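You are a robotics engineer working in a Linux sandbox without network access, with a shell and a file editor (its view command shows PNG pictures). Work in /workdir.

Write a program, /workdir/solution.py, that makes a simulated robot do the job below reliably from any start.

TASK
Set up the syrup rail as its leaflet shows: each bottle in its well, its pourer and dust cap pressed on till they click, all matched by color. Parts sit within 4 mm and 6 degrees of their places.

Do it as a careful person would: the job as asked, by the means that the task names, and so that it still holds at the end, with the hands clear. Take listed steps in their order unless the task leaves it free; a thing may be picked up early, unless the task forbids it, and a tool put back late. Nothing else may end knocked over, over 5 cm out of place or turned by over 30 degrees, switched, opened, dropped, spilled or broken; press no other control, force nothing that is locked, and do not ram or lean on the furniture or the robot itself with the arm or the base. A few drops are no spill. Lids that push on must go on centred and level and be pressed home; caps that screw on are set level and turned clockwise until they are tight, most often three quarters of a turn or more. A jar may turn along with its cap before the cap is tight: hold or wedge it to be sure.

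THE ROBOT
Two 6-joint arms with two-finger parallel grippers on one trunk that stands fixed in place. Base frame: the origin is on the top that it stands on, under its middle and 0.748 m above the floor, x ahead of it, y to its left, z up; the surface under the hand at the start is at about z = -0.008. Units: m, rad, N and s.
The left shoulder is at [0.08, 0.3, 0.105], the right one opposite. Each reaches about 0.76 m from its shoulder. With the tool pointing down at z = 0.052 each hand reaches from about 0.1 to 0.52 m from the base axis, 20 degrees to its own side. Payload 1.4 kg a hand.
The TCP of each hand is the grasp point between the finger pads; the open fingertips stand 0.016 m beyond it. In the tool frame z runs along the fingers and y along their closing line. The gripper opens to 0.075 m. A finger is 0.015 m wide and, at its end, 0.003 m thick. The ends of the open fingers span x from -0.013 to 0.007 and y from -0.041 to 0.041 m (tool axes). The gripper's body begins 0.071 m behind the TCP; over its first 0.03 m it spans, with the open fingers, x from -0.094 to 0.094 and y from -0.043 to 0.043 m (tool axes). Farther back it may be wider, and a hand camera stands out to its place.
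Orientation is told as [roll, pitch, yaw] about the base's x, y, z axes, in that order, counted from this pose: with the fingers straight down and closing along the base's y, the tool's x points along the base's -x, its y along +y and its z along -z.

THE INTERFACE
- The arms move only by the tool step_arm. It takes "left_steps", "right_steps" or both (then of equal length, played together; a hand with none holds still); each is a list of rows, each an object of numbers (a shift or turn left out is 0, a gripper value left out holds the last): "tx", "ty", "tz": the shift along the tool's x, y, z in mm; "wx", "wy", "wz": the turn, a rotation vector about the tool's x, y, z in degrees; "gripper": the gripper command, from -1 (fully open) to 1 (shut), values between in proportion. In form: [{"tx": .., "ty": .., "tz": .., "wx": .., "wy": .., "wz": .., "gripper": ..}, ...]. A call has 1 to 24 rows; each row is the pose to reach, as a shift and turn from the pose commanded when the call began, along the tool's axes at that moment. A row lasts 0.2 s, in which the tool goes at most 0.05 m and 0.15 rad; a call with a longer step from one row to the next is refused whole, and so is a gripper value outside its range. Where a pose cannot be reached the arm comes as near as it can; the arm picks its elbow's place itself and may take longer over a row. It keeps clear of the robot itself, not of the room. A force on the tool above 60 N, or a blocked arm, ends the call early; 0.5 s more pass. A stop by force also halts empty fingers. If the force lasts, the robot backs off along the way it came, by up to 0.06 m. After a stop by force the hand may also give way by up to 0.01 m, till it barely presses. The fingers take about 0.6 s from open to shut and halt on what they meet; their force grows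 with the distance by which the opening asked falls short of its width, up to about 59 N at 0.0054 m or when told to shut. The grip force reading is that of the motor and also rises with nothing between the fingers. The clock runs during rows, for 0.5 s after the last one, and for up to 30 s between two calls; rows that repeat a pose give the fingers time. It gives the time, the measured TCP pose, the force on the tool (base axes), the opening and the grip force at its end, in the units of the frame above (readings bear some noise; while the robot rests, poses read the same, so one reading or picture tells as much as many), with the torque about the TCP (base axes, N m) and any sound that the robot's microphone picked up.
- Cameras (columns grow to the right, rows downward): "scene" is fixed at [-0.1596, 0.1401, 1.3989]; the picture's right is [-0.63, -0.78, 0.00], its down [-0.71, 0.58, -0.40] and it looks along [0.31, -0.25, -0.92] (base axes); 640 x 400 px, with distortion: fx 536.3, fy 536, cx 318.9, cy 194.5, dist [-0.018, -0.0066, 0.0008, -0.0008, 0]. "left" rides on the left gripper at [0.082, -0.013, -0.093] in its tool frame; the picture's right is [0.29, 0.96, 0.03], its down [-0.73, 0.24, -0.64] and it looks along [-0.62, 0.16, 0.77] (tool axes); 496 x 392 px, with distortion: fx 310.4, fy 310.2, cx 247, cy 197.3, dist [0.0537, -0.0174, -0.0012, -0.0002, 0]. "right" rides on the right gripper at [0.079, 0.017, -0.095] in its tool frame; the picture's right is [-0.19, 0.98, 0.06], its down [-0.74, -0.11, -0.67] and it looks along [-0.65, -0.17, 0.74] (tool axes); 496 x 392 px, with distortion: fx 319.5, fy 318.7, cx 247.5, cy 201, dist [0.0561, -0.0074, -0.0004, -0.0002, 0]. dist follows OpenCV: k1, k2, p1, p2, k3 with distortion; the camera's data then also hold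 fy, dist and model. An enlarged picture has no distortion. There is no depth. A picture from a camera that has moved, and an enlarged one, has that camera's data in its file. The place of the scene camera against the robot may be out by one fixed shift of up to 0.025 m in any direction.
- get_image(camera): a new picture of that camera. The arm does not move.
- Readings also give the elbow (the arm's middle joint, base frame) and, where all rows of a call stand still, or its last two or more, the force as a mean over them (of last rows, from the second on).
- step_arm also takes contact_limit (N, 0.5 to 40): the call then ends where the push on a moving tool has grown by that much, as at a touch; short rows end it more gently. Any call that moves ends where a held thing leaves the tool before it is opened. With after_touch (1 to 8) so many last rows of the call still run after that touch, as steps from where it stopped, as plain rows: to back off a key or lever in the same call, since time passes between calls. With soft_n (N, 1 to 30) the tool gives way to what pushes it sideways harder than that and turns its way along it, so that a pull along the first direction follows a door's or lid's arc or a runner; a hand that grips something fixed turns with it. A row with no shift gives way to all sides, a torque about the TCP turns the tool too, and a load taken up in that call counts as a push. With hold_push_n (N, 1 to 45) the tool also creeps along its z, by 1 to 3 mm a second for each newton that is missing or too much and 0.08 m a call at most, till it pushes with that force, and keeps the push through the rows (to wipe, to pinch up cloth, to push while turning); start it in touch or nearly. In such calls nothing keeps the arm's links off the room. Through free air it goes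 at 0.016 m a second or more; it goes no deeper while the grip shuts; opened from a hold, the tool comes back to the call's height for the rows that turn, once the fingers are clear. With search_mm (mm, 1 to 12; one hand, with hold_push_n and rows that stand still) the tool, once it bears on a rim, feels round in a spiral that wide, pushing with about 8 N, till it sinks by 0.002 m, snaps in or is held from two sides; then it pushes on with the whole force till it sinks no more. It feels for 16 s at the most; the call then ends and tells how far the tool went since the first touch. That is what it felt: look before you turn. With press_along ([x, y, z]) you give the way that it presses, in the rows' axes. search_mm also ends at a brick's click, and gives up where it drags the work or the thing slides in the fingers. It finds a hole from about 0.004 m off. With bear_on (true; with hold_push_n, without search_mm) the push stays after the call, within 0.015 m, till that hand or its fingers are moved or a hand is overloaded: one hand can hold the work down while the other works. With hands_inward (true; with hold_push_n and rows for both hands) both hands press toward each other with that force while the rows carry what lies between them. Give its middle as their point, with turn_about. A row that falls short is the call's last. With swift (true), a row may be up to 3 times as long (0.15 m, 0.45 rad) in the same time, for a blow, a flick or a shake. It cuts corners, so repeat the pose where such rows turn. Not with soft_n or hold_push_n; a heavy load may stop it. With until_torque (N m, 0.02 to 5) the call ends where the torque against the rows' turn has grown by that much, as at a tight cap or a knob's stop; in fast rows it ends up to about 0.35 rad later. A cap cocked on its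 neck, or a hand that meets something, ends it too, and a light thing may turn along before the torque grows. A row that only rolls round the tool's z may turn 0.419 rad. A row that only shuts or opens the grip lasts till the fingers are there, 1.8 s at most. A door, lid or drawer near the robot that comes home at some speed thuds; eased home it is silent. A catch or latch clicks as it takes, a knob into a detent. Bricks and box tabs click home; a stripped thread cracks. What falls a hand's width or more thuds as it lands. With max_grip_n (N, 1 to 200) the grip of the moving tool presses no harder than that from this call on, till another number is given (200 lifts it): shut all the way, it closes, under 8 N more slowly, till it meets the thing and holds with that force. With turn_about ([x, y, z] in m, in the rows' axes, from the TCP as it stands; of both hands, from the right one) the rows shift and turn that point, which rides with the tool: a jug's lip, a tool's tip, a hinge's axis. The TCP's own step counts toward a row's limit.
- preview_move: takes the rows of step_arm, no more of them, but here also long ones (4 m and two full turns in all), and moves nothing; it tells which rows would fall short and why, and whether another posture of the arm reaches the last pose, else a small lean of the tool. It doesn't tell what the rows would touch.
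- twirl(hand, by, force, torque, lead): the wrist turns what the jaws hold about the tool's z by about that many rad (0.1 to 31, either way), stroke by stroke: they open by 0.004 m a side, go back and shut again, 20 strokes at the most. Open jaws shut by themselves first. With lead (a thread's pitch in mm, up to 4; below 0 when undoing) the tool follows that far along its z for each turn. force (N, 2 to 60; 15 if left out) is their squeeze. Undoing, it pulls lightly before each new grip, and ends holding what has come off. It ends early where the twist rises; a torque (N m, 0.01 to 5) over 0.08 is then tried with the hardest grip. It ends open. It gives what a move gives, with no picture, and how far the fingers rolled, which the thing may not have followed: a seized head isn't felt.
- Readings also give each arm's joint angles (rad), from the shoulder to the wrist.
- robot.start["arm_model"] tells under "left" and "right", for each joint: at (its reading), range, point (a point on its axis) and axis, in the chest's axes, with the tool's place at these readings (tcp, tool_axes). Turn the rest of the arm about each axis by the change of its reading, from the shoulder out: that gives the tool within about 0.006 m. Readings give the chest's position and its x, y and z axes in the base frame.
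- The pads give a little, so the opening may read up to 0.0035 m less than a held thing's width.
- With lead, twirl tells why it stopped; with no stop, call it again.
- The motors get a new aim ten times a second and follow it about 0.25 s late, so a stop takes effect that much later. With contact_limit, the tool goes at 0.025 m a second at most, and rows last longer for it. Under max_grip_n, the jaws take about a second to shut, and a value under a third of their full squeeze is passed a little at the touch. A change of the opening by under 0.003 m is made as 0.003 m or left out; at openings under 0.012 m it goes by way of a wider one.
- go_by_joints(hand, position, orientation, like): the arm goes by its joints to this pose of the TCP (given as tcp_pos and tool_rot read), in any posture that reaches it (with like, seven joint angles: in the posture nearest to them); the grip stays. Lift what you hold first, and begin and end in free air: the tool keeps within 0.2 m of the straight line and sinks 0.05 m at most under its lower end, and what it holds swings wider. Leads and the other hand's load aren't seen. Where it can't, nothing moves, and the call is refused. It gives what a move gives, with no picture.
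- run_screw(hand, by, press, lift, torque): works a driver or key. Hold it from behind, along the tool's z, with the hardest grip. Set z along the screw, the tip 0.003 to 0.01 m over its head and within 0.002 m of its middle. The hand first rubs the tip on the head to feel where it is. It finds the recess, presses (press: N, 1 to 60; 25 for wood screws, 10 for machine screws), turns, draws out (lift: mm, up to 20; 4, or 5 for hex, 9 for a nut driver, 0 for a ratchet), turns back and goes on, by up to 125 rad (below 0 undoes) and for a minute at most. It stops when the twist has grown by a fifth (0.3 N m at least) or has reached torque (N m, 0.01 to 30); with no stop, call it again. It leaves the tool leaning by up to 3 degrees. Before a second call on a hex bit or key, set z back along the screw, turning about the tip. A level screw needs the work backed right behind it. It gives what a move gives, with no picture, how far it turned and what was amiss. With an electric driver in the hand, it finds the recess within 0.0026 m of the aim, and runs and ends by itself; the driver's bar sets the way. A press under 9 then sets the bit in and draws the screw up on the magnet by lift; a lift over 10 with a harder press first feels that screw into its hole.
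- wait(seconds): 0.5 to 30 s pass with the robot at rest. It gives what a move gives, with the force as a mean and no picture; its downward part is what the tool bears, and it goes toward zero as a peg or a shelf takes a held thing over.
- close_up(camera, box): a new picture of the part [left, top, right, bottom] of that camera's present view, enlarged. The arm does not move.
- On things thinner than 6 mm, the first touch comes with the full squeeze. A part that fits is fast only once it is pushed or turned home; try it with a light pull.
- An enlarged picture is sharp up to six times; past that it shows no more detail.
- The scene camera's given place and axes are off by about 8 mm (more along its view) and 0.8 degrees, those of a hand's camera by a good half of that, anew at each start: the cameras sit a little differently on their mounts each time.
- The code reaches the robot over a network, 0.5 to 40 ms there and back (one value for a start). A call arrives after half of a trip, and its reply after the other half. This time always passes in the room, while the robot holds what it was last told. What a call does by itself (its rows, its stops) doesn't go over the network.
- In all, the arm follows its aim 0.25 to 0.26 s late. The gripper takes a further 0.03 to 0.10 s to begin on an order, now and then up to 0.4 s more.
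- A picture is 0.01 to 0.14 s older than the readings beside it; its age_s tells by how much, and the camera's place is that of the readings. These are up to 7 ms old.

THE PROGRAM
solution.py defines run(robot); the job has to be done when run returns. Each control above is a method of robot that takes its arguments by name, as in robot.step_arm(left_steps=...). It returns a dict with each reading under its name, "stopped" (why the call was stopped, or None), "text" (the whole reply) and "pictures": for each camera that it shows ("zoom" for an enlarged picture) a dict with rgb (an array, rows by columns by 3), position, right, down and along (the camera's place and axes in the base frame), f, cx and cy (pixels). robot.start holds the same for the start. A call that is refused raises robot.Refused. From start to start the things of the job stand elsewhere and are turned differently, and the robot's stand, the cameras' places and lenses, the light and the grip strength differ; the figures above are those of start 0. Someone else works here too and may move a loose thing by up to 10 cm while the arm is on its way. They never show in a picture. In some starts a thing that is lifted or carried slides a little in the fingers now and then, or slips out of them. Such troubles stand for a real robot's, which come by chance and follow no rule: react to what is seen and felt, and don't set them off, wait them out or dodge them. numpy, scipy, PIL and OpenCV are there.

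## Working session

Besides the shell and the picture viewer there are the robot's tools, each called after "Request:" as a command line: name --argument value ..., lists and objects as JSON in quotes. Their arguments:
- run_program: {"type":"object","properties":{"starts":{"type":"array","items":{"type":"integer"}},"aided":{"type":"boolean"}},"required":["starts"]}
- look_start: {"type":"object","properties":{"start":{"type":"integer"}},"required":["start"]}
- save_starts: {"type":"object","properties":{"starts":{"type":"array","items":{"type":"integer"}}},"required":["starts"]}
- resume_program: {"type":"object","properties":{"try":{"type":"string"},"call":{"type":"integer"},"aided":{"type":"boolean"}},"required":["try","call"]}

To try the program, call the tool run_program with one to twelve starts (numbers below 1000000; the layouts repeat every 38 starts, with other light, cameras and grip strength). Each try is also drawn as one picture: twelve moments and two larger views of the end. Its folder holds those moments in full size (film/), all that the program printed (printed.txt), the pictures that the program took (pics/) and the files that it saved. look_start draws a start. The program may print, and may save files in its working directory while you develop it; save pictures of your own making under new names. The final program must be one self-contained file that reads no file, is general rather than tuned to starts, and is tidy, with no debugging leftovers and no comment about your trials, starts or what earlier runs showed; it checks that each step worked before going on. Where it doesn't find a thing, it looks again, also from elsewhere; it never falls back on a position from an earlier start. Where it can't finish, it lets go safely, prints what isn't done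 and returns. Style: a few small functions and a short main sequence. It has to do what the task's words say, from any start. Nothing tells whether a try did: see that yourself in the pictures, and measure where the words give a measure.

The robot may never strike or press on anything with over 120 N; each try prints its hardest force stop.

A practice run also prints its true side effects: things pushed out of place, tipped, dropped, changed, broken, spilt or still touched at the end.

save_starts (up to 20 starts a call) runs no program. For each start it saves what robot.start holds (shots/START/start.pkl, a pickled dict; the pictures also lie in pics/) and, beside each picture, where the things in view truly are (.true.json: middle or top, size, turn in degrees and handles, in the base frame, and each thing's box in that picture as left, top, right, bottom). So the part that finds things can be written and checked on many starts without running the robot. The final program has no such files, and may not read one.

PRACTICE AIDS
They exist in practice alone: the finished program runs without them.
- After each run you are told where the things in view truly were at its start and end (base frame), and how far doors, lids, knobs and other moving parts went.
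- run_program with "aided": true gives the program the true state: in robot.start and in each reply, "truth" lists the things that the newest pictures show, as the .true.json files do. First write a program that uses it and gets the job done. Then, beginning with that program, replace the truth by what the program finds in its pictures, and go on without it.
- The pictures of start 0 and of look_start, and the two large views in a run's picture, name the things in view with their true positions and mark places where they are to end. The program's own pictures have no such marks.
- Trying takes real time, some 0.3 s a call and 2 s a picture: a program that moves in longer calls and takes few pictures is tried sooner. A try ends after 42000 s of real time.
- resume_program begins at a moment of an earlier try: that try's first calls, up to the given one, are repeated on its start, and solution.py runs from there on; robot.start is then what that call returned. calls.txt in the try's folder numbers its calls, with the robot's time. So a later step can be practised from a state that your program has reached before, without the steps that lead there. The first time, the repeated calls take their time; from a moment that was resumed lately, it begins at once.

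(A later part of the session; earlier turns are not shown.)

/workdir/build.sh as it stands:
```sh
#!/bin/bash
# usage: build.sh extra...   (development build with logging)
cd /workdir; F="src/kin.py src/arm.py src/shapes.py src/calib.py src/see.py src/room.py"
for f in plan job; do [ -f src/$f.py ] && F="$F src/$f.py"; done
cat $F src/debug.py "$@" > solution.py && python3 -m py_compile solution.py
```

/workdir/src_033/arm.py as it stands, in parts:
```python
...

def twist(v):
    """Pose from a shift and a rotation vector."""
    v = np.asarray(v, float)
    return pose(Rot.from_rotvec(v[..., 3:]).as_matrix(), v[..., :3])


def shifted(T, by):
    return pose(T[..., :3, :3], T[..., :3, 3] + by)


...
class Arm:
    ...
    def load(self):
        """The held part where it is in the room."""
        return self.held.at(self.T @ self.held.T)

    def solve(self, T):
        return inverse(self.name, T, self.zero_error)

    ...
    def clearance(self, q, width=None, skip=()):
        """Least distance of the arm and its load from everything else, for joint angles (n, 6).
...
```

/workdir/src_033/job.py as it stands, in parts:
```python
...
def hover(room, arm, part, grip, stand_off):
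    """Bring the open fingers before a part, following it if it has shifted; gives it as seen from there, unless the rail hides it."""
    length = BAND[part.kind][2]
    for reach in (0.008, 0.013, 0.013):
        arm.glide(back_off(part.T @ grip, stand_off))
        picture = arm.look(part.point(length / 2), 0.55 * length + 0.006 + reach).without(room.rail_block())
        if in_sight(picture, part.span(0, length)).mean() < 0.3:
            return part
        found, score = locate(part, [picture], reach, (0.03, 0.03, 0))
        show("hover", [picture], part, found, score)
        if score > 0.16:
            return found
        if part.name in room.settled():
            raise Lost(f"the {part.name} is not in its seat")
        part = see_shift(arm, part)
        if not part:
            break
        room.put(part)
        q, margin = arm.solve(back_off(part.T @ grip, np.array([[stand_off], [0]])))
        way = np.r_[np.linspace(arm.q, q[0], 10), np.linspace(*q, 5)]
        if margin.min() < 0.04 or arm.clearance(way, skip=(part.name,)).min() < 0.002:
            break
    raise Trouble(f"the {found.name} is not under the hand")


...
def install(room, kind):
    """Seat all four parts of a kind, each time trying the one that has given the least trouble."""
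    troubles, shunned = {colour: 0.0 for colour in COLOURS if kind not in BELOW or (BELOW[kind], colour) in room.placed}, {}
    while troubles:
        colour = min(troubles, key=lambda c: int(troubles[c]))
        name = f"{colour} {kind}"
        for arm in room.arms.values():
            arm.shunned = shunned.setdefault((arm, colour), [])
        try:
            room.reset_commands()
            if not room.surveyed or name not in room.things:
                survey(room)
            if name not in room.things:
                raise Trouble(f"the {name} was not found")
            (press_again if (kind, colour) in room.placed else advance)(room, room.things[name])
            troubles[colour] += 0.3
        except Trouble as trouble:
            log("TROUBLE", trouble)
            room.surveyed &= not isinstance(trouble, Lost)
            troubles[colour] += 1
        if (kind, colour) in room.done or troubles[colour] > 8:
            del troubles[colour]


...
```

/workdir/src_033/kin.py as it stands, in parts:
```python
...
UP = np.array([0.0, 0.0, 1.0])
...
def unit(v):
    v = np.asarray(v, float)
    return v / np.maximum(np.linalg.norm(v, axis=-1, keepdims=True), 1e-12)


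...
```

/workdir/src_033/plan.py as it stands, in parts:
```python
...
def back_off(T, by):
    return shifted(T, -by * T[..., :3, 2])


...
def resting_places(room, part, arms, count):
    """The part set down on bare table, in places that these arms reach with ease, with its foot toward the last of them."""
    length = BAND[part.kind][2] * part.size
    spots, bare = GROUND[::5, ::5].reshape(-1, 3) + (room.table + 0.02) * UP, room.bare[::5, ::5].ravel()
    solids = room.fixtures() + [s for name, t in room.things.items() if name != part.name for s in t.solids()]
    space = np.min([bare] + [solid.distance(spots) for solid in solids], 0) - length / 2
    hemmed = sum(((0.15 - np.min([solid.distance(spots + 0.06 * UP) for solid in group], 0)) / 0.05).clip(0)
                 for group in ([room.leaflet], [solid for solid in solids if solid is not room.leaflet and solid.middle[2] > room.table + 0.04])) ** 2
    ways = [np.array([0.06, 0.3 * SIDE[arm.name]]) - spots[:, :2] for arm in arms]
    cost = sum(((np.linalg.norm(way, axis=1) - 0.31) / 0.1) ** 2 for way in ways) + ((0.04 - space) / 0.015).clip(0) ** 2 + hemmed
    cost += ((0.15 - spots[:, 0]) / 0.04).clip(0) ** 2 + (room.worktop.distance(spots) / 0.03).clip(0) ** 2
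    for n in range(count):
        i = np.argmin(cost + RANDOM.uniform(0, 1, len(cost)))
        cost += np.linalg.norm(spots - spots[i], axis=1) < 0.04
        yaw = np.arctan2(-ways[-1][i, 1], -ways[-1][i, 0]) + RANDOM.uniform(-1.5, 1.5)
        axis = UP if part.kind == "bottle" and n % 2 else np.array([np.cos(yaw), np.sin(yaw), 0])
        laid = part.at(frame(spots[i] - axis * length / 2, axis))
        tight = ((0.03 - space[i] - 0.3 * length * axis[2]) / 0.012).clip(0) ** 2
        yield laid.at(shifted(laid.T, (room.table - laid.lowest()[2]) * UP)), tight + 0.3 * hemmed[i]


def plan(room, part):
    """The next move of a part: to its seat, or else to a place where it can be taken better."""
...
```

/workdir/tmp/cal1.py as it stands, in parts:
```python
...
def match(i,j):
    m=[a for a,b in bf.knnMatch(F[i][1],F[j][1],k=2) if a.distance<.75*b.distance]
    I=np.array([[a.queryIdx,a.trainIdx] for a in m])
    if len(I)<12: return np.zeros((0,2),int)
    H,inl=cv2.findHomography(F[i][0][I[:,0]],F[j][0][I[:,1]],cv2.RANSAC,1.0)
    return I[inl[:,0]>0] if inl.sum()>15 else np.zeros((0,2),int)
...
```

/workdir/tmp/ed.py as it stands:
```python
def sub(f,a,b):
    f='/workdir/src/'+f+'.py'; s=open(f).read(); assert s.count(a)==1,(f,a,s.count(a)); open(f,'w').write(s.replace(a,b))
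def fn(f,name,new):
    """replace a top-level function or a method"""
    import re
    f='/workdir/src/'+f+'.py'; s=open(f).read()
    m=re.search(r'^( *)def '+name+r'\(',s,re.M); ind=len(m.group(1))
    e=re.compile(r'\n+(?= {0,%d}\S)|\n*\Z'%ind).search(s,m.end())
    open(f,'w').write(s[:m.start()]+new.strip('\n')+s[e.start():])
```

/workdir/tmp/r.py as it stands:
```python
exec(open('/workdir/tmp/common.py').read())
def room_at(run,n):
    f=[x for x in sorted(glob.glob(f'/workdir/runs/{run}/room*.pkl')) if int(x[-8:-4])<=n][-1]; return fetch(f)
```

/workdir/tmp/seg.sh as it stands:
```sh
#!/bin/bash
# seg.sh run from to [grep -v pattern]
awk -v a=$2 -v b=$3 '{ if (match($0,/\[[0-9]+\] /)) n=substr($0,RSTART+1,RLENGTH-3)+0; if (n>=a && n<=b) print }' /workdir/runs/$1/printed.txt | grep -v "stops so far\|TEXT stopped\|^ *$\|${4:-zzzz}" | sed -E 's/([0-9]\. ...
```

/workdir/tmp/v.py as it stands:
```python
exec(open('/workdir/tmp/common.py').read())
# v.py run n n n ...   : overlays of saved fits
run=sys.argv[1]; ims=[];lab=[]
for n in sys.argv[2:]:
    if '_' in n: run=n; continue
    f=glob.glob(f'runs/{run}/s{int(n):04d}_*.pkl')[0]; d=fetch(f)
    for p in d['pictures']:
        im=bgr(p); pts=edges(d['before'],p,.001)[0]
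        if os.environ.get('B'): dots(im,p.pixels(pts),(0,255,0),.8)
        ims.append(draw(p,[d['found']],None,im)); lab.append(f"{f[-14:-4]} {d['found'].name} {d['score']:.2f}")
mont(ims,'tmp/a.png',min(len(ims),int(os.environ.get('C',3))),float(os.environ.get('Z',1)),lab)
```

View /workdir/tmp/a.png

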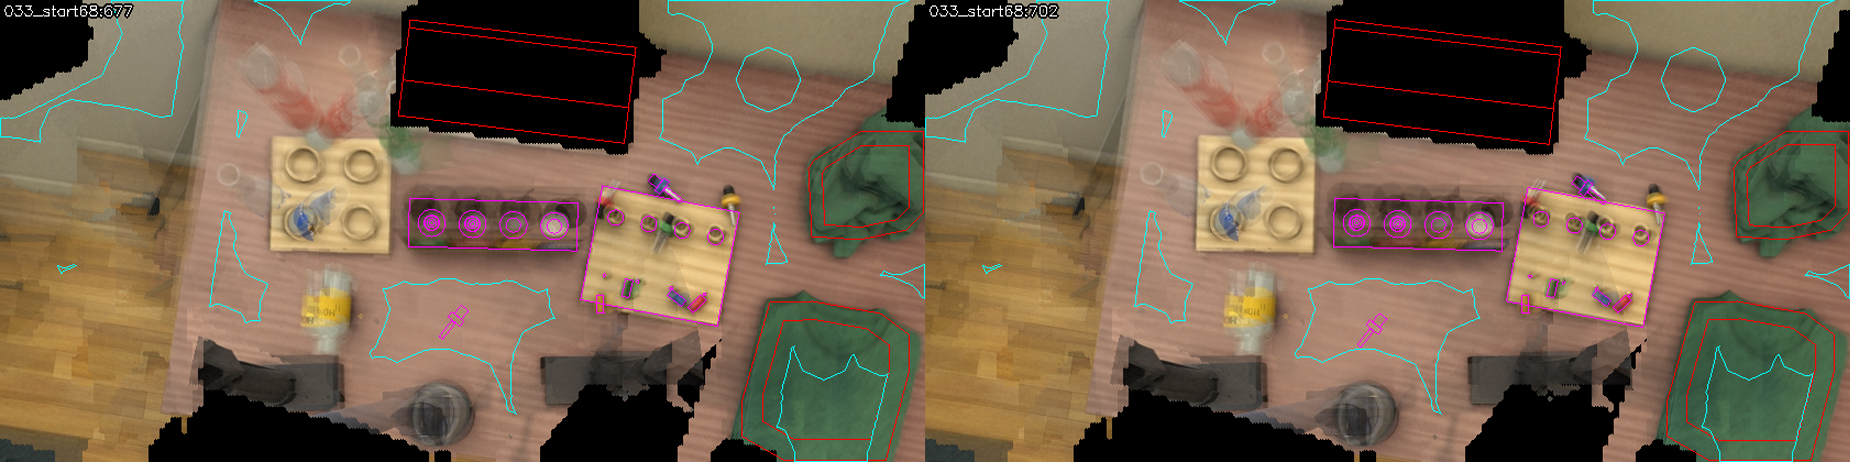

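```bash
cd /workdir && cat > tmp/t3.py <<'E'
exec(open('/workdir/tmp/r.py').read())
import re,collections
C=collections.Counter()
for f in sorted(glob.glob('runs/03[013]_start*/printed.txt')):
    run=f.split('/')[1]; down={}; cur=None
    for l in open(f):
        m=re.match(r'\s*(\d+) \[(\d+)\] MOVE (\w+ \w+) .* tilt (\S+) \((\S+),',l)
        if m: cur=m
        if 'set down' in l: down[cur[3]]=cur[5]
        m=re.match(r'\s*(\d+) \[(\d+)\] inspect (\w+ pourer) \S+ moved \[(.*?)\]',l)
        if m:
            d=pickle.load(open(f'runs/{run}/s{int(m[2]):04d}_inspect.pkl','rb')); t=d['truth'][m[3]]
            C[down.get(m[3],'start'),t['tilt']]+=1
            mv=np.array([float(x) for x in m[4].split()])
            if m[3] in down: print(run[4:],down[m[3]],t['tilt'],round(mv@d['found']['T'][:3,2]),round(d['found']['size'],2),end=' | ')
print(); print(sorted(C.items()))
E
python tmp/t3.py; cat > tmp/t4.py <<'E'
exec(open('/workdir/tmp/r.py').read())
room=room_at('033_start68',677); room.placed={tuple(x) for x in room.placed}; part=room.things['yellow pourer']; mv=plan(room,part); arm=mv.arm
for d in (0,.01,.02,.03):
    T=shifted(mv.start,d*part.T[:3,2]); q,m=arm.solve(back_off(T,np.array([[.04],[0]]))); print(arm.name,q,m,arm.clearance(q,0.04,skip=(part.name,)))
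E
python tmp/t4.py
```

```text
start1 0.0285 90 2 0.98 | start1 0.0285 90 -2 0.98 | start1 0.008 90 2 0.98 | start1 0.0285 90 2 0.98 | start16 0.054 90 2 1.0 | start16 0.054 90 0 1.0 | start16 0.054 90 -2 1.0 | start17 0.054 90 -2 0.94 | start17 0.027 90 1 0.94 | start17 0.0285 90 0 0.94 | start17 0.054 90 0 0.94 | start21 0.0285 90 0 0.95 | start22 0.0285 90 4 1.01 | start22 0.0285 90 1 1.01 | start22 0.0285 90 4 1.01 | start23 0.008 90 1 1.08 | start23 0.0285 90 1 1.08 | start23 0.054 90 1 1.08 | start24 0.0285 90 0 0.92 | start24 0.0285 90 0 0.92 | start25 0.054 90 1 1.03 | start25 0.0285 90 0 1.03 | start27 0.0285 90 0 0.98 | start27 0.054 90 0 0.98 | start8 0.054 90 -1 1.04 | start8 0.054 90 -1 1.04 | start25 0.0285 90 1 1.03 | start27 0.054 90 -2 0.98 | start27 0.0285 90 3 0.98 | start28 0.008 90 0 0.99 | start28 0.0285 90 1 0.99 | start28 0.008 90 -1 0.99 | start28 0.054 90 -3 0.99 | start29 0.054 90 2 1.06 | start29 0.008 90 -1 1.06 | start29 0.054 90 7 1.06 | start31 0.054 90 2 0.96 | start31 0.008 90 0 0.96 | start33 0.008 90 3 0.96 | start34 0.008 90 2 1.07 | start35 0.054 90 1 1.06 | start35 0.0285 90 -1 1.06 | start35 0.054 90 -1 1.06 | start36 0.054 90 -2 1.04 | start36 0.008 90 24 1.04 | start36 0.008 90 10 1.04 | start36 0.008 90 31 1.04 | start36 0.008 90 9 1.04 | start36 0.008 90 30 1.04 | start36 0.008 90 9 1.04 | start36 0.008 90 34 1.04 | start36 0.008 90 10 1.04 | start36 0.008 90 48 1.04 | start36 0.008 90 14 1.04 | start36 0.008 90 70 1.04 | start36 0.008 90 11 1.04 | start36 0.008 90 63 1.04 | start36 0.008 90 17 1.04 | start36 0.008 90 73 1.04 | start36 0.008 90 9 1.04 | start37 0.054 90 1 0.94 | start37 0.0285 90 35 0.94 | start37 0.0285 90 1 0.94 | start37 0.0285 90 1 0.94 | start37 0.054 90 3 0.94 | start38 0.008 90 1 0.95 | start38 0.0285 90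 0 0.95 | start40 0.054 90 0 1.0 | start41 0.027 90 0 0.94 | start41 0.054 90 -2 0.94 | start42 0.0285 90 3 1.05 | start42 0.008 90 0 1.05 | start42 0.008 90 1 1.05 | start42 0.008 90 1 1.05 | start49 0.054 90 0 1.02 | start49 0.008 90 0 1.02 | start49 0.0285 90 0 1.02 | start51 0.0285 90 0 0.96 | start51 0.054 74 -5 0.96 | start57 0.008 90 1 1.02 | start58 0.054 90 1 1.05 | start58 0.054 90 -2 1.05 | start58 0.0285 90 -3 1.05 | start68 0.054 90 1 1.06 | start68 0.054 90 0 1.06 | start68 0.008 90 25 1.06 | start68 0.008 43 -1 1.06 | start68 0.008 90 9 1.06 | 
[(('0.008', 43), 1), (('0.008', 90), 32), (('0.027', 90), 2), (('0.0285', 90), 25), (('0.054', 74), 1), (('0.054', 90), 27), (('start', 0), 15), (('start', 3), 3), (('start', 4), 3), (('start', 73), 8), (('start', 74), 3), (('start', 90), 97)]
right [[ 1.44  0.34  1.8   1.14  1.78 -1.02]
 [ 1.41  0.38  1.92  0.98  1.78 -1.04]] [0.31 0.47] [0.01 0.01]
right [[ 1.46  0.36  1.77  1.15  1.78 -0.99]
 [ 1.44  0.39  1.89  0.99  1.78 -1.02]] [0.3  0.45] [0.01 0.01]
right [[ 1.49  0.38  1.75  1.16  1.77 -0.97]
 [ 1.46  0.41  1.86  1.01  1.78 -0.99]] [0.28 0.44] [0. 0.]
right [[ 1.51  0.4   1.71  1.18  1.77 -0.94]
 [ 1.49  0.43  1.83  1.02  1.77 -0.97]] [0.27 0.42] [-0. -0.]
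```

```bash
cd /workdir && cat > tmp/e34.py <<'E'
import sys; sys.path.insert(0,'tmp')
from ed import *
sub('arm','''def twist(v):''','''class Moved(Trouble):
    """A part has been seen to move from its place."""


def twist(v):''')
sub('job','''        if margin.min() < 0.04 or arm.clearance(way, skip=(part.name,)).min() < 0.002:
            break
''','''        if margin.min() < 0.04 or arm.clearance(way, skip=(part.name,)).min() < -0.002:
            raise Moved(f"the {part.name} has moved away")
''')
sub('job','''            troubles[colour] += 1
''','''            troubles[colour] += 0.15 if isinstance(trouble, Moved) else 1
''')
sub('plan','''        axis = UP if part.kind == "bottle" and n % 2 else np.array([np.cos(yaw), np.sin(yaw), 0])
''','''        # A pourer rests most firmly on both its plug and its collar.
        axis = UP if part.kind == "bottle" and n % 2 else unit([np.cos(yaw), np.sin(yaw), 0.33 * (part.kind == "pourer")])
''')
sub('plan','''0.3 * length * axis[2]) / 0.012)''','''0.3 * length * laid.upright) / 0.012)''')
E
python tmp/e34.py && ./build.sh; bash tmp/seg.sh 033_start40 424 445 | cut -c1-130; bash tmp/seg.sh 033_start42 191 215 | cut -c1-130; grep "red cap" runs/033_start38/printed.txt | tail -3;  bash tmp/seg.sh 033_start38 860 897 | tail -5; C=4 python tmp/v.py 033_start40 432 436 033_start42 200 205
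```

```text
 547 [424] MOVE green pourer right cost 3.3 tilt -90 (0.0, 0.0) lying -> [ 0.1 -0.0 0.0]
 562 [430] hover green pourer 0.45 moved [-0.1 0.6 -0.5] 0.1° err [13.3 15.7 -2.5]
 564 [432] hover green pourer 0.47 moved [ 0.5 -0.3 0.4] 0.2° err [13.8 15.3 -2. ]
 567 at grip [ 0.8 -0.4 -0.6]
 568 width 5.4 6.6 57.8
 571 [436] held green pourer 0.11 moved [0.1 1.6 1.3] 0.3° err [13.9 15.4 -1.6]
 586 set down -0.0 3.7
 590 TROUBLE the green pourer does not sit well in the fingers
 257 [191] MOVE green bottle left cost 0.3 tilt 50 (0.0, 0.0) up -> seat
 267 [198] hover green bottle 0.44 moved [1.6 0.5 0.3] 0.7° err [-1. 6.4 -0.4]
 270 [200] hover green bottle 0.45 moved [-0.1 0.5 0.1] 0.2° err [-1.1 6.9 -0.3]
 274 at grip [-0.8 -0.2 0.0]
 276 width 47.9 50.34 57.1
 279 [205] held green bottle 0.07 moved [ 6.5 1.9 -13.3] 0.9° err [-8.5 2.9 3.7]
 291 set down 0.0 15.0
 296 TROUBLE the green bottle does not sit well in the fingers
 1089 [840] held red cap 0.60 moved [ 0.7 -0.2  0.2] 0.2° err [-0.4  2.8  0.8]
 1106 [853] held red cap 0.43 moved [ 0.5  0.3 -0.4] 0.2° err [ 2.6  3.4 -3.1]
 1108 [856] held red cap 0.43 moved [0.4 0.1 0.2] 0.2° err [ 2.   4.4 -2.9]
 1130 pressed 13.0 [0.2, -0.1, 11.0] [-0.6 -1.8 -2.3]
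 1130 TEXT heard: snap
 1132 pressed 17.0 [0.2, -0.8, 14.4] [-0.9 -1.5 -2.1]
 1134 after T [0. 0. 0.7] tilt 0
 1163 [894] inspect yellow cap 0.42 moved [-1.4 1.8 6.1] 5.6° err [-1.5 3.8 0.8]
```

```bash
cd /workdir && wc -l src/*.py && cat build.sh && ls tmp | head -80
```

```text
   445 src/arm.py
   111 src/calib.py
    77 src/debug.py
    27 src/exp0.py
    54 src/exp1.py
    20 src/exp10.py
    27 src/exp11.py
    15 src/exp12.py
     9 src/exp13.py
    13 src/exp14.py
    45 src/exp2.py
    73 src/exp3.py
    38 src/exp4.py
    42 src/exp5.py
    67 src/exp6.py
    24 src/exp7.py
    27 src/exp8.py
     8 src/exp9.py
   430 src/job.py
    90 src/kin.py
   170 src/plan.py
   235 src/room.py
   220 src/see.py
   237 src/shapes.py
  2504 total
#!/bin/bash
# usage: build.sh extra...   (development build with logging)
cd /workdir; F="src/kin.py src/arm.py src/shapes.py src/calib.py src/see.py src/room.py"
for f in plan job; do [ -f src/$f.py ] && F="$F src/$f.py"; done
cat $F src/debug.py "$@" > solution.py && python3 -m py_compile solution.py
a.png
a1.py
a2.py
a3.py
a4.py
a5.py
a6.py
a7.py
aims.py
b.png
b1.py
b2.py
b3.py
c.png
c1.py
c10.py
c11.py
c12.py
c13.py
c14.py
c15.py
c16.py
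c17.py
c18.py
c19.py
c2.py
c20.py
c21.py
c22.py
c3.py
c4.py
c5.py
c6.py
c7.py
c8.py
c9.py
cal1.py
cal2.py
cal3.py
common.py
creep.py
d.png
drag.py
drift.py
e31.py
e32.py
e34.py
ed.py
f1.py
f2.py
f3.py
fits_bottle.pkl
fits_cap.pkl
fits_pourer.pkl
free16.pkl
free19.pkl
free27.pkl
free6.pkl
free7.pkl
free9.pkl
freex3.pkl
freex7.pkl
freey0.pkl
freey2.pkl
freey4.pkl
g1.py
g2.py
k1.py
k2.py
k3.py
k4.py
kp.py
map.py
mont.py
o1.txt
o2.txt
o26.txt
o28.txt
o_bottle.txt
o_cap.txt
```

```bash
cd /workdir && ./build.sh && cat src/debug.py && cat src/job.py
```

```text
import pickle, time
np.set_printoptions(precision=3, suppress=True, linewidth=200)
DEBUG = {"shots": []}
def log(*a):
    r = DEBUG.get("room")
    t = max(x.reply["time_s"] for x in r.arms.values()) if r else 0
    print("%5.0f" % t, *[round(float(x), 3) if isinstance(x, (float, np.floating)) else x for x in a], flush=True)
def plain(x):
    if isinstance(x, (Picture, Body, Hull, Solid, Room, Arm)):
        return {"@": type(x).__name__, **{k: plain(v) for k, v in x.__dict__.items() if k not in ("robot", "room")}}
    if isinstance(x, dict): return {k: plain(v) for k, v in x.items()}
    if isinstance(x, (list, tuple)): return [plain(v) for v in x]
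    return x
def revive(x):
    if isinstance(x, dict) and "@" in x:
        o = globals()[x["@"]].__new__(globals()[x["@"]]); o.__dict__.update({k: revive(v) for k, v in x.items() if k != "@"})
        if x["@"] == "Room":
            for a in o.arms.values(): a.room = o
        return o
    if isinstance(x, dict): return {k: revive(v) for k, v in x.items()}
    if isinstance(x, list): return [revive(v) for v in x]
    return x
def keep(name, x): pickle.dump(plain(x), open(name + ".pkl", "wb"))
def fetch(path): return revive(pickle.load(open(path, "rb")))
TRUTH = {}
NAMES = {'mint': 'green', 'grenadine': 'red', 'honey': 'yellow', 'curacao': 'blue'}
def short(n):
    w = n.split()
    return {"syrup rail": "rail", "pourer board": "board"}.get(n) or NAMES.get(w[0], w[0]) + " " + w[-1]
class Spy:
    def __init__(s, robot): s.r = robot; s.n = 0
    def __getattr__(s, k):
        f = getattr(s.r, k)
        if not callable(f) or isinstance(f, type): return f
        def call(**a):
            r = f(**a); s.n += 1
            for t in r.get("truth") or []: TRUTH[short(t["name"])] = t
            for line in r["text"].splitlines():
                if k in ("step_arm", "wait", "go_by_joints") and not line.startswith(("left_", "right_", "time_s", "chest", "left joints allow", "right joints allow", "head pan", "stops so far")): log("   TEXT", line[:250])
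            return r
        return call
_init = Room.__init__
def _spy_init(self, robot): DEBUG["spy"] = Spy(robot); _init(self, DEBUG["spy"])
Room.__init__ = _spy_init
def middle_of(b): return b.point(BAND[b.kind][2] / 2 if b.kind in BAND else 0.0225)
def show(tag, pictures, before, found, score):
    if "spy" not in DEBUG: return
    n = DEBUG["spy"].n; t = TRUTH.get(found.name)
    log(f"[{n}]", tag, found.name, "%.2f" % score, "moved", ((middle_of(found) - middle_of(before)) * 1000).round(1), "%.1f°" % np.degrees(np.arccos(min(1, before.T[:3, 2] @ found.T[:3, 2]))),
        *(("err", ((middle_of(found) - t["centre"]) * 1000).round(1)) if t else ()))
    keep(f"s{n:04d}_{tag}", dict(pictures=pictures, before=before, found=found, score=score, truth=dict(TRUTH)))
def gap(arm):
    if not TRUTH: return ""
    arm.robot.get_image(camera=arm.name)
    h = arm.held; room = DEBUG["room"]; t = TRUTH[h.name]
    if h.kind == "bottle":
        r = TRUTH["rail"]; a = np.radians(r["yaw"])
        at = np.array(r["centre"]) + h.size * (np.array([np.cos(a), np.sin(a), 0]) * WELLS[COLOURS.index(h.colour)][0] / 1000 - 0.0225 * UP)
    else:
        k = BELOW[h.kind]; at = TRUTH[f"{h.colour} {k}"]["centre"] - (SEAT[k] + BAND[k][2] / 2) * h.size * UP
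    d = (t["centre"] - at - (SEAT[h.kind] + BAND[h.kind][2] / 2) * h.size * UP) * 1000
    return f"true(fwd,left,up) {(d @ frame(UP, UP, arm.T[:3, 2] - arm.T[:3, 0])[:3, :3]).round(1)} tilt {t['tilt']}"
def log_move(move, part):
    G = np.linalg.inv(move.start) @ part.T; n = DEBUG["spy"].n
    log(f"[{n}] MOVE", part.name, move.arm.name, "cost %.1f" % move.cost, "tilt %.0f" % np.degrees(np.arctan2(-G[0, 2], -G[2, 2])), move.hold[:3:2], "up" if part.T[2, 2] > .8 else "lying", "-> " + (str(move.goal.T[:3, 3]) if move.goal else "seat"))
    keep(f"room{n:04d}", DEBUG["room"])
    if DEBUG.get("sweep"): keep(f"sweep{n:04d}", DEBUG.pop("sweep"))
def finish(room):
    if DEBUG.get("sweep"): keep("sweep9999", DEBUG.pop("sweep")); keep("room9999", room)
    log("END done", len(room.done), "calls", DEBUG["spy"].n, "cpu", time.process_time()); print(" " * 3000)
def attach(robot, path):
    room = DEBUG["room"] = fetch(path); DEBUG["spy"] = Spy(robot); room.done = {tuple(d) for d in room.done}
    for a in room.arms.values():
        a.robot = DEBUG["spy"]; a.clicked = False; a.note(robot.wait(seconds=0.5)); a.reset_command()
    return room


# ---------------------------------------------------------------- looking closely

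def two_views(arm, part, heights, near, skip, around=None):
    """Two postures, some way apart, that show a stretch of a part well; the second is the nearer to `around`."""
    q, ways, share = arm.viewpoints(part.span(*heights), near, 1.8 * near, skip, around)
    sideways = np.linalg.norm(np.cross(unit(ways), part.T[:3, 2]), axis=1)
    merit = 6 * share + 3 * sideways.clip(0, 0.6) + unit(ways)[:, 2].clip(0, 0.8) - strain(q) - np.linalg.norm(ways, axis=1) / near
    second = np.argmax(merit - (0 if around is None else 2 * np.linalg.norm(q - around, axis=1)))
    apart = np.arccos((unit(ways) @ unit(ways[second])).clip(-1, 1))
    return q[[np.argmax(merit - ((apart - 0.7) / 0.3) ** 2 - 0.6 * np.linalg.norm(q - q[second], axis=1)), second]]


def inspect(room, arm, name):
    """Look closely at a loose part and at what lies around it; follow it if it has been moved."""
    for _ in range(3):
        part, close, wide = room.things[name], [], []
        height, _, length = BAND[part.kind]
        for q in two_views(arm, part, (-0.015 + 0.04 * part.upright, length + 0.015), 0.14 + 0.5 * length, (name,)):
            arm.go(q)
            arm.rest(0.8)
            close.append(arm.look(part.point(length / 2), 0.6 * length + 0.02))
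            wide.append(arm.look(margin=0.004).without(room.leaflet))
        found, score = recognise(part.kind, part.colour, part.size, part.point(height), close)
        show("inspect", close, part, found, score)
        if score > 0.1 and np.linalg.norm(found.point(height) - part.point(height)) < 0.025:
            room.put(found)
            refit_neighbours(room, found, wide)
            room.level(found)
            return found
        moved = [other for other in loose_parts(room, wide, part.colour) if other.name == name]
        if not moved:
            break
        room.put(moved[0])
    room.doubted.append(part)
    raise Lost(f"the {name} is not where it was")


def refit_neighbours(room, part, pictures):
    """Note anew where the things stand that are close to a part."""
    middle = part.point(BAND[part.kind][0])
    for thing in list(room.things.values()):
        if thing is part or (thing.kind, thing.colour) in room.placed or min(s.distance(middle) for s in thing.solids()) > 0.1:
            continue
        if thing.kind == "board":
            found, score = fit(thing, pictures, (0.008, 0.006, 0.004, 0.002, 0.002), (0.01, 0.01, 0.005, 0, 0, 0.03, 0))
        elif thing.kind in BAND and all(in_sight(p, thing.span(0, BAND[thing.kind][2])).mean() > 0.7 for p in pictures):
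            found, score = recognise(thing.kind, thing.colour, thing.size, thing.point(BAND[thing.kind][0]), pictures)
        else:
            continue
        if score > 0.15:
            room.put(found)


def as_far(found, before, picture, height):
    """A part found in one picture, which tells its distance badly: that stays nearly as before, unless the part has moved."""
    ray, moved = unit(found.point(height) - picture.T[:3, 3]), found.point(height) - before.point(height)
    doubt = max(0.9 - np.sum(np.cross(moved, ray) ** 2) / 0.006 ** 2, 0)
    return found.at(shifted(found.T, -doubt * (moved @ ray) * ray))


def see_held(arm):
    """Note how the part sits between the fingers: it may have slid there, or swung if that fits clearly better."""
    part = arm.load
    length = BAND[part.kind][2]
    picture = arm.look(part.point(length / 2), 0.55 * length + 0.012)
    guesses = [part.at(arm.T @ twist([0, 0, 0, 0, swing, 0]) @ arm.held.T @ twist([0, 0, slip, 0, 0, 0]))
               for swing, slip in itertools.product((0, -0.25, 0.25), (0, -0.008, 0.008))]
    matches = [fit(guess, [picture], np.geomspace(0.006, 0.0008, 6), (0.0015, 0.004, 0.008, 0.02, 0.03, 0, 0)) for guess in guesses]
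    found, score = max(matches, key=lambda match: match[1] - min(0.8 * np.linalg.norm(match[0].T[:3, 2] - part.T[:3, 2]), 0.15))
    found = as_far(found, part, picture, BAND[part.kind][0])
    show("held", [picture], part, found, score)
    if score < 0.12:
        raise Trouble(f"the {part.name} does not sit well in the fingers")
    arm.held = found.at(arm.mount @ np.linalg.inv(picture.T) @ found.T)


# ---------------------------------------------------------------- taking a part and setting it down

SQUEEZE = {"bottle": 200, "pourer": 200, "cap": 30}


def nudge(arm, T, within=0.0007):
    """Glide to a pose, and again while the readings tell that the tool is a little off; gives how far off it stays."""
    drag = arm.drag.copy()
    for _ in range(3):
        arm.glide(T)
        off = np.linalg.norm(arm.T[:3, 3] - T[:3, 3])
        if off > 0.002: log("  nudge", within, off * 1000, (arm.q - arm.solve(T)[0]) * 1000, arm.reading, (arm.drag.ravel() * 1000).round())
        if not within < off < 0.008:
            break
    if off > 0.003:
        # What held the tool back was not the joints' friction.
        arm.drag = drag
    return off


def see_shift(arm, part):
    """A part shifted along the table to where the hand's camera sees it now, or None."""
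    height = BAND[part.kind][0]
    picture = arm.look(part.point(height), 0.09)
    found, score = recognise(part.kind, part.colour, part.size, part.point(height), [picture])
    show("shift", [picture], part, found, score)
    ray, moved = found.point(height) - picture.T[:3, 3], found.point(height) - part.point(height)
    return part.at(shifted(part.T, moved - ray * moved[2] / ray[2])) if score > 0.1 else None


def hover(room, arm, part, grip, stand_off):
    """Bring the open fingers before a part, following it if it has shifted; gives it as seen from there, unless the rail hides it."""
    length = BAND[part.kind][2]
    for reach in (0.008, 0.013, 0.013):
        arm.glide(back_off(part.T @ grip, stand_off))
        picture = arm.look(part.point(length / 2), 0.55 * length + 0.006 + reach).without(room.rail_block())
        if in_sight(picture, part.span(0, length)).mean() < 0.3:
            return part
        found, score = locate(part, [picture], reach, (0.03, 0.03, 0))
        show("hover", [picture], part, found, score)
        if score > 0.16:
            return found
        if part.name in room.settled():
            raise Lost(f"the {part.name} is not in its seat")
        part = see_shift(arm, part)
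        if not part:
            break
        room.put(part)
        q, margin = arm.solve(back_off(part.T @ grip, np.array([[stand_off], [0]])))
        way = np.r_[np.linspace(arm.q, q[0], 10), np.linspace(*q, 5)]
        if margin.min() < 0.04 or arm.clearance(way, skip=(part.name,)).min() < -0.002:
            raise Moved(f"the {part.name} has moved away")
    raise Trouble(f"the {found.name} is not under the hand")


def withdraw(arm, part):
    """Open the fingers a little and draw them off a part."""
    arm.set_grip(arm.width + 2 * PLAY + 0.002)
    arm.glide(back_off(arm.T, STAND_OFF[part.kind]), 0.04, free=False)


def grasp(room, move, part):
    """Close in on a part by sight and grip it."""
    arm, grip, stand_off = move.arm, np.linalg.inv(part.T) @ move.start, STAND_OFF[part.kind]
    arm.set_grip(opening(part, move.hold))
    arm.go(arm.solve(back_off(move.start, stand_off))[0])
    arm.clicked = False
    arm.feel_friction()
    for share in (0.9, 0.55):
        part = hover(room, arm, part, grip, share * stand_off)
    off = nudge(arm, part.T @ grip, 0.0015)
    if off > 0.003:
        # A finger may have landed on something beside the part.
        arm.set_grip(opening(part, move.hold._replace(play=0.002)))
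        off = nudge(arm, part.T @ grip, 0.0015)
    log("at grip", (np.linalg.inv(arm.T) @ part.T @ grip)[:3, 3] * 1000)
    if off < 0.009:
        arm.set_grip(0, max_grip_n=200 if part.name in room.settled() else SQUEEZE[part.kind])
    log("width", arm.width * 1000, move.hold.width * part.size * 1000, arm.reply[arm.name + "_finger_force"])
    if off > 0.009 or abs(arm.width - move.hold.width * part.size) > 0.0042:
        arm.set_grip(opening(part, move.hold))
        arm.glide(back_off(arm.T, stand_off), free=False)
        arm.shunned.append(arm.solve(move.start)[0])
        raise Trouble(f"the fingers missed the {part.name}")
    held = np.linalg.inv(arm.T) @ part.T
    # Fingers that were held back by the table and yet caught the part have it nearer than it looked.
    short = (held @ grip)[:3, 3]
    place = held[:3, 3] - short + short.clip(-0.0025, 0.0025)
    arm.held = room.things.pop(part.name).at(frame(place * [1, 0, 1], held[:3, 2] * [1, 0, 1], [0, 1, 0]))


def lift(arm):
    """Raise a part that was just gripped: straight up if it stands, else also away from what is near."""
    aside = 0.0 if arm.load.upright else 0.015
    ways = np.r_[[0.04 * UP], 0.04 * UP + aside * TURNS[::4, :3, 0]]
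    q, margin = arm.solve(shifted(arm.T, np.r_[0.3 * ways, ways]))
    merit = np.minimum(arm.clearance(q), np.minimum(margin, 0.008)).reshape(2, -1).sum(0)
    arm.glide(shifted(arm.T, ways[np.argmax(merit + 0.003 * (np.arange(len(ways)) == 0))]), free=False)
    see_held(arm)


def let_go(room, arm):
    part, arm.held = arm.load, None
    room.put(part)
    withdraw(arm, part)


def set_down(room, arm, T):
    """Lower the held part to a pose of the tool and on until it rests, and let go."""
    arm.go(arm.solve(shifted(T, 0.035 * UP))[0])
    arm.feel_friction()
    for height in np.arange(0.004, -0.02, -0.005):
        arm.glide(shifted(T, height * UP), free=False)
        if arm.T[2, 3] - T[2, 3] - height > 0.0035:
            break
    log("set down", height, (arm.T[2, 3] - T[2, 3]) * 1000)
    let_go(room, arm)


def bringing(arm, goal, like):
    """The tool's pose, turned as nearly as can be like another, that has the held part at a goal."""
    return frame(goal.T[:3, 3], goal.T[:3, 2], like[:3, :3] @ arm.held.T[:3, 0]) @ np.linalg.inv(arm.held.T)


def put_aside(room, arm, taken):
    """After a trouble, set the held part down on bare table, or else where it was taken; note if it has fallen."""
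    for _ in range(4):
        try:
            arm.rest(1.0)
            if not arm.held or arm.width < 0.003:
                break
            arm.glide(shifted(arm.T, 0.01 * UP), free=False)
            places = [(*placing(arm, laid, False), tight) for laid, tight in resting_places(room, arm.held, [arm], 16)]
            set_down(room, arm, min(places + [(4.0, taken, 0.0)], key=lambda place: place[0] + place[2])[1])
        except Trouble as trouble:
            log("ASIDE", trouble)
    if arm.held:
        arm.held, room.surveyed = None, False


# ---------------------------------------------------------------- seating a part

BELOW = {"pourer": "bottle", "cap": "pourer"}
# Shifts in mm, away from the camera and across its view, at which an opening is felt for.
# A cap gets only the small ones, since it could pass beside the spout.
TRIES = [(0, 0), (2.5, 0), (-2.5, 0), (0, 2), (0, -2), (5, 0), (-5, 0), (3, -2.5), (-3, 2.5), (3, 2.5), (-3, -2.5), (7.5, 0), (-7.5, 0)]


def see_rail(room, arm, seat, around):
    """Look from two sides at what is to take the held part, and note where the rail is now."""
    rail, pictures = room.things["rail"], []
    below = room.seat(BELOW[seat.kind], seat.colour) if seat.kind in BELOW else rail
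    heights = {"bottle": (0.03, 0.045), "pourer": (-0.055, 0.03), "cap": (-0.035, 0.035)}[seat.kind]
    for q in two_views(arm, seat, heights, 0.19, ("rail", f"{seat.colour} bottle", below.name), around):
        arm.go(q)
        arm.rest(0.8)
        pictures.append(arm.look(seat.point(np.mean(heights)), 0.08).without(arm.load))
    others = [thing for thing in (room.seat(*part) for part in room.placed) if thing.colour != seat.colour]
    found, score = locate(below, pictures, 0.014, (0, 0, 0.03), others)
    show("rail", pictures, below, found, score)
    if score < 0.14:
        raise Lost("the rail is not where it was")
    (room.put if below is rail else room.follow)(found)


def see_below(room, arm, reach):
    """The part that is to take the held one, as it is seen past that, and how well it fits."""
    below = room.seat(BELOW[arm.held.kind], arm.held.colour)
    picture = arm.look(room.seat(arm.held.kind, arm.held.colour).point(0.005), 0.045).without(arm.load)
    found, score = locate(below, [picture], reach)
    found = as_far(found, below, picture, BAND[below.kind][2])
    show("aim" if reach < 0.01 else "spout", [picture], below, found, score)
    return found, score


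def aim(room, arm, like):
    """The tool's pose that has the held part home, from a look at it and at the part that is to take it."""
    see_held(arm)
    if arm.held.kind in BELOW:
        found, score = see_below(room, arm, 0.006)
        if score < 0.1:
            raise Lost(f"the {found.name} is not under the {arm.held.kind}")
        room.follow(found)
    return bringing(arm, room.seat(arm.held.kind, arm.held.colour), like)


def push(arm, q, forces):
    """Bear on the held part with a force (base axes) for each row, by aiming the soft joints beyond their posture."""
    give = jacobian(arm.name, q, (chain(arm.name, q)[0] @ arm.held.T)[:3, 3]) / STIFFNESS
    arm.play(np.tile(q, (len(forces), 1)), arm.drag.mean(0) + forces @ give)


def press(arm, forces, sway):
    """Push the held part straight down, harder by steps and with a sideways sway, until it clicks."""
    q, before = arm.q, 0.0
    with contextlib.suppress(Trouble):
        for force in itertools.takewhile(lambda _: not arm.clicked, forces):
            rise = np.linspace(-before * UP, -force * UP, 2 + int((force - before) / 3))
            push(arm, q, np.r_[rise, sway * TURNS[:35:7, :3, 0] - force * UP, rise[-1:]])
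            log("  pressed", force, arm.reply[arm.name + "_force"], (arm.T[:3, 3] - chain(arm.name, q)[0][:3, 3]) * 1000)
            before = force
        push(arm, arm.q, np.linspace(-before * UP, -0.5 * UP, 7))


def shove(arm, forces):
    """Brief pushes, which may be harder than the arm can keep up, until the held part clicks."""
    q = arm.q
    for force in itertools.takewhile(lambda _: not arm.clicked, forces):
        with contextlib.suppress(Trouble):
            push(arm, q, -force * np.outer([0.1, 0.2, 0.45, 0.75, 1, 1, 0.7, 0.35, 0.1, 0.05, 0.01], UP))
        log("  pressed", force + 100)


def press_home(room, arm, by_all_means):
    """Press the held part on until it clicks, and let go; a bottle just stands in its well."""
    part, limit = (arm.held.kind, arm.held.colour), firmest(arm, arm.T)
    room.placed.add(part), room.entered.add(part)
    try:
        if part[0] in BELOW:
            press(arm, np.r_[np.arange(9, limit - 1, 4), limit], 1.5)
            shove(arm, np.arange(limit + 4, min(1.9 * limit, HARDEST + 4), 4) if by_all_means else [])
        log("  after", gap(arm))
        let_go(room, arm)
    finally:
        room.put(room.seat(*part))
        if arm.clicked or part[0] not in BELOW:
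            room.done.add(part)


def beside_spout(room, arm):
    """Whether a cap went down beside the spout: on it, it stays in line with the pourer when drawn to either side."""
    q, across, offsets = arm.q, arm.T[:3, 1], []
    for side in (-1, 1):
        push(arm, q, np.outer([1, 2, 2, 2], side * across))
        pourer, score = see_below(room, arm, 0.012)
        cap, eye = arm.load.point(0), (arm.T @ arm.mount)[:3, 3]
        offsets.append((score > 0.1) * abs((pourer.point(0.03) - cap) @ unit(np.cross(cap - eye, UP))))
        log("  beside", offsets[-1] * 1000, (arm.T[:3, 3] - chain(arm.name, q)[0][:3, 3]) @ across * 1000, gap(arm))
    push(arm, q, np.tile(-2.0 * UP, (3, 1)))
    return max(offsets) > 0.0025


def enter(room, arm, home, depth):
    """Lower the held part into its opening, trying round about where it lands on the rim; tells whether it went in."""
    toward = frame(UP, UP, home[:3, 2] - home[:3, 0])[:3, :2] / 1000
    for offset in TRIES[:5 if arm.held.kind == "cap" else None]:
        nudge(arm, shifted(home, toward @ offset + (depth + 0.005) * UP))
        log("  above", np.array(offset), (arm.T[:3, 3] - home[:3, 3] - depth * UP) * 1000, gap(arm))
        arm.glide(shifted(home, toward @ offset + (depth - 0.016) * UP), free=False)
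        log("  down", (arm.T[:3, 3] - home[:3, 3] - depth * UP) * 1000, gap(arm))
        if arm.T[2, 3] - home[2, 3] > depth - 0.007:
            press(arm, [3.0], 2.5)
            log("  swayed", (arm.T[:3, 3] - home[:3, 3] - depth * UP) * 1000, gap(arm))
        if arm.T[2, 3] - home[2, 3] < depth - 0.007:
            arm.glide(shifted(arm.T, (home[2, 3] - arm.T[2, 3] - 0.004) * UP), free=False)
            press(arm, [4.0], 1.5)
            log("  lowered", (arm.T[:3, 3] - home[:3, 3]) * 1000, gap(arm))
            down = -0.0075 < arm.T[2, 3] - home[2, 3] < 0.009
            if arm.clicked or down and not (arm.held.kind == "cap" and beside_spout(room, arm)):
                return True
        arm.glide(shifted(arm.T, (home[2, 3] - arm.T[2, 3] + depth + 0.008) * UP), free=False)
    return False


def seat_part(room, arm):
    """Bring the held part over its seat, put it in and press it home."""
    part = arm.held.kind, arm.held.colour
    depth = (MOUTH[part[0]] - SEAT[part[0]]) * arm.held.size
    cost, like = placing(arm, room.seat(*part), True)
    if cost > 15:
        raise Trouble(f"the {arm.held.name} is held askew")
    over = lambda: arm.solve(shifted(bringing(arm, room.seat(*part), like), (depth + 0.016) * UP))[0]
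    for _ in range(2):
        see_rail(room, arm, room.seat(*part), over())
        arm.go(over())
        arm.feel_friction()
        arm.glide(shifted(aim(room, arm, like), (depth + 0.007) * UP))
        if enter(room, arm, aim(room, arm, like), depth):
            break
    else:
        arm.shunned.append(arm.solve(like)[0])
        raise Trouble(f"the {arm.held.name} does not go in")
    press_home(room, arm, by_all_means=False)


# ---------------------------------------------------------------- the job

def press_again(room, part):
    """Grip a part that is in its seat but has not clicked from farther above, and press it harder."""
    move = choose(room, plan_press, part)
    grasp(room, move, part)
    press_home(room, move.arm, by_all_means=True)
    move.arm.shunned.append(move.arm.solve(move.start)[0])


def advance(room, part):
    """Make the next move of a loose part."""
    arm = plan(room, part).arm
    room.work_with(arm)
    part = inspect(room, arm, part.name)
    move = choose(room, plan, part)
    grasp(room, move, part)
    taken = move.arm.T
    try:
        lift(move.arm)
        if move.goal:
            set_down(room, move.arm, bringing(move.arm, move.goal, move.end))
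        else:
            seat_part(room, move.arm)
    except Trouble:
        put_aside(room, move.arm, taken)
        raise


def install(room, kind):
    """Seat all four parts of a kind, each time trying the one that has given the least trouble."""
    troubles, shunned = {colour: 0.0 for colour in COLOURS if kind not in BELOW or (BELOW[kind], colour) in room.placed}, {}
    while troubles:
        colour = min(troubles, key=lambda c: int(troubles[c]))
        name = f"{colour} {kind}"
        for arm in room.arms.values():
            arm.shunned = shunned.setdefault((arm, colour), [])
        try:
            room.reset_commands()
            if not room.surveyed or name not in room.things:
                survey(room)
            if name not in room.things:
                raise Trouble(f"the {name} was not found")
            (press_again if (kind, colour) in room.placed else advance)(room, room.things[name])
            troubles[colour] += 0.3
        except Trouble as trouble:
            log("TROUBLE", trouble)
            room.surveyed &= not isinstance(trouble, Lost)
            troubles[colour] += 0.15 if isinstance(trouble, Moved) else 1
        if (kind, colour) in room.done or troubles[colour] > 8:
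            del troubles[colour]


def run(robot):
    room = DEBUG["room"] = Room(robot)
    try:
        raise_arms(room)
        learn_arms(room)
        for kind in BAND:
            install(room, kind)
        room.work_with(None)
    except Trouble as trouble:
        print("Not finished:", trouble)
    for kind, colour in itertools.product(BAND, COLOURS):
        if (kind, colour) not in room.done:
            print(f"Not finished: the {colour} {kind} is not home.")
    finish(room)
```

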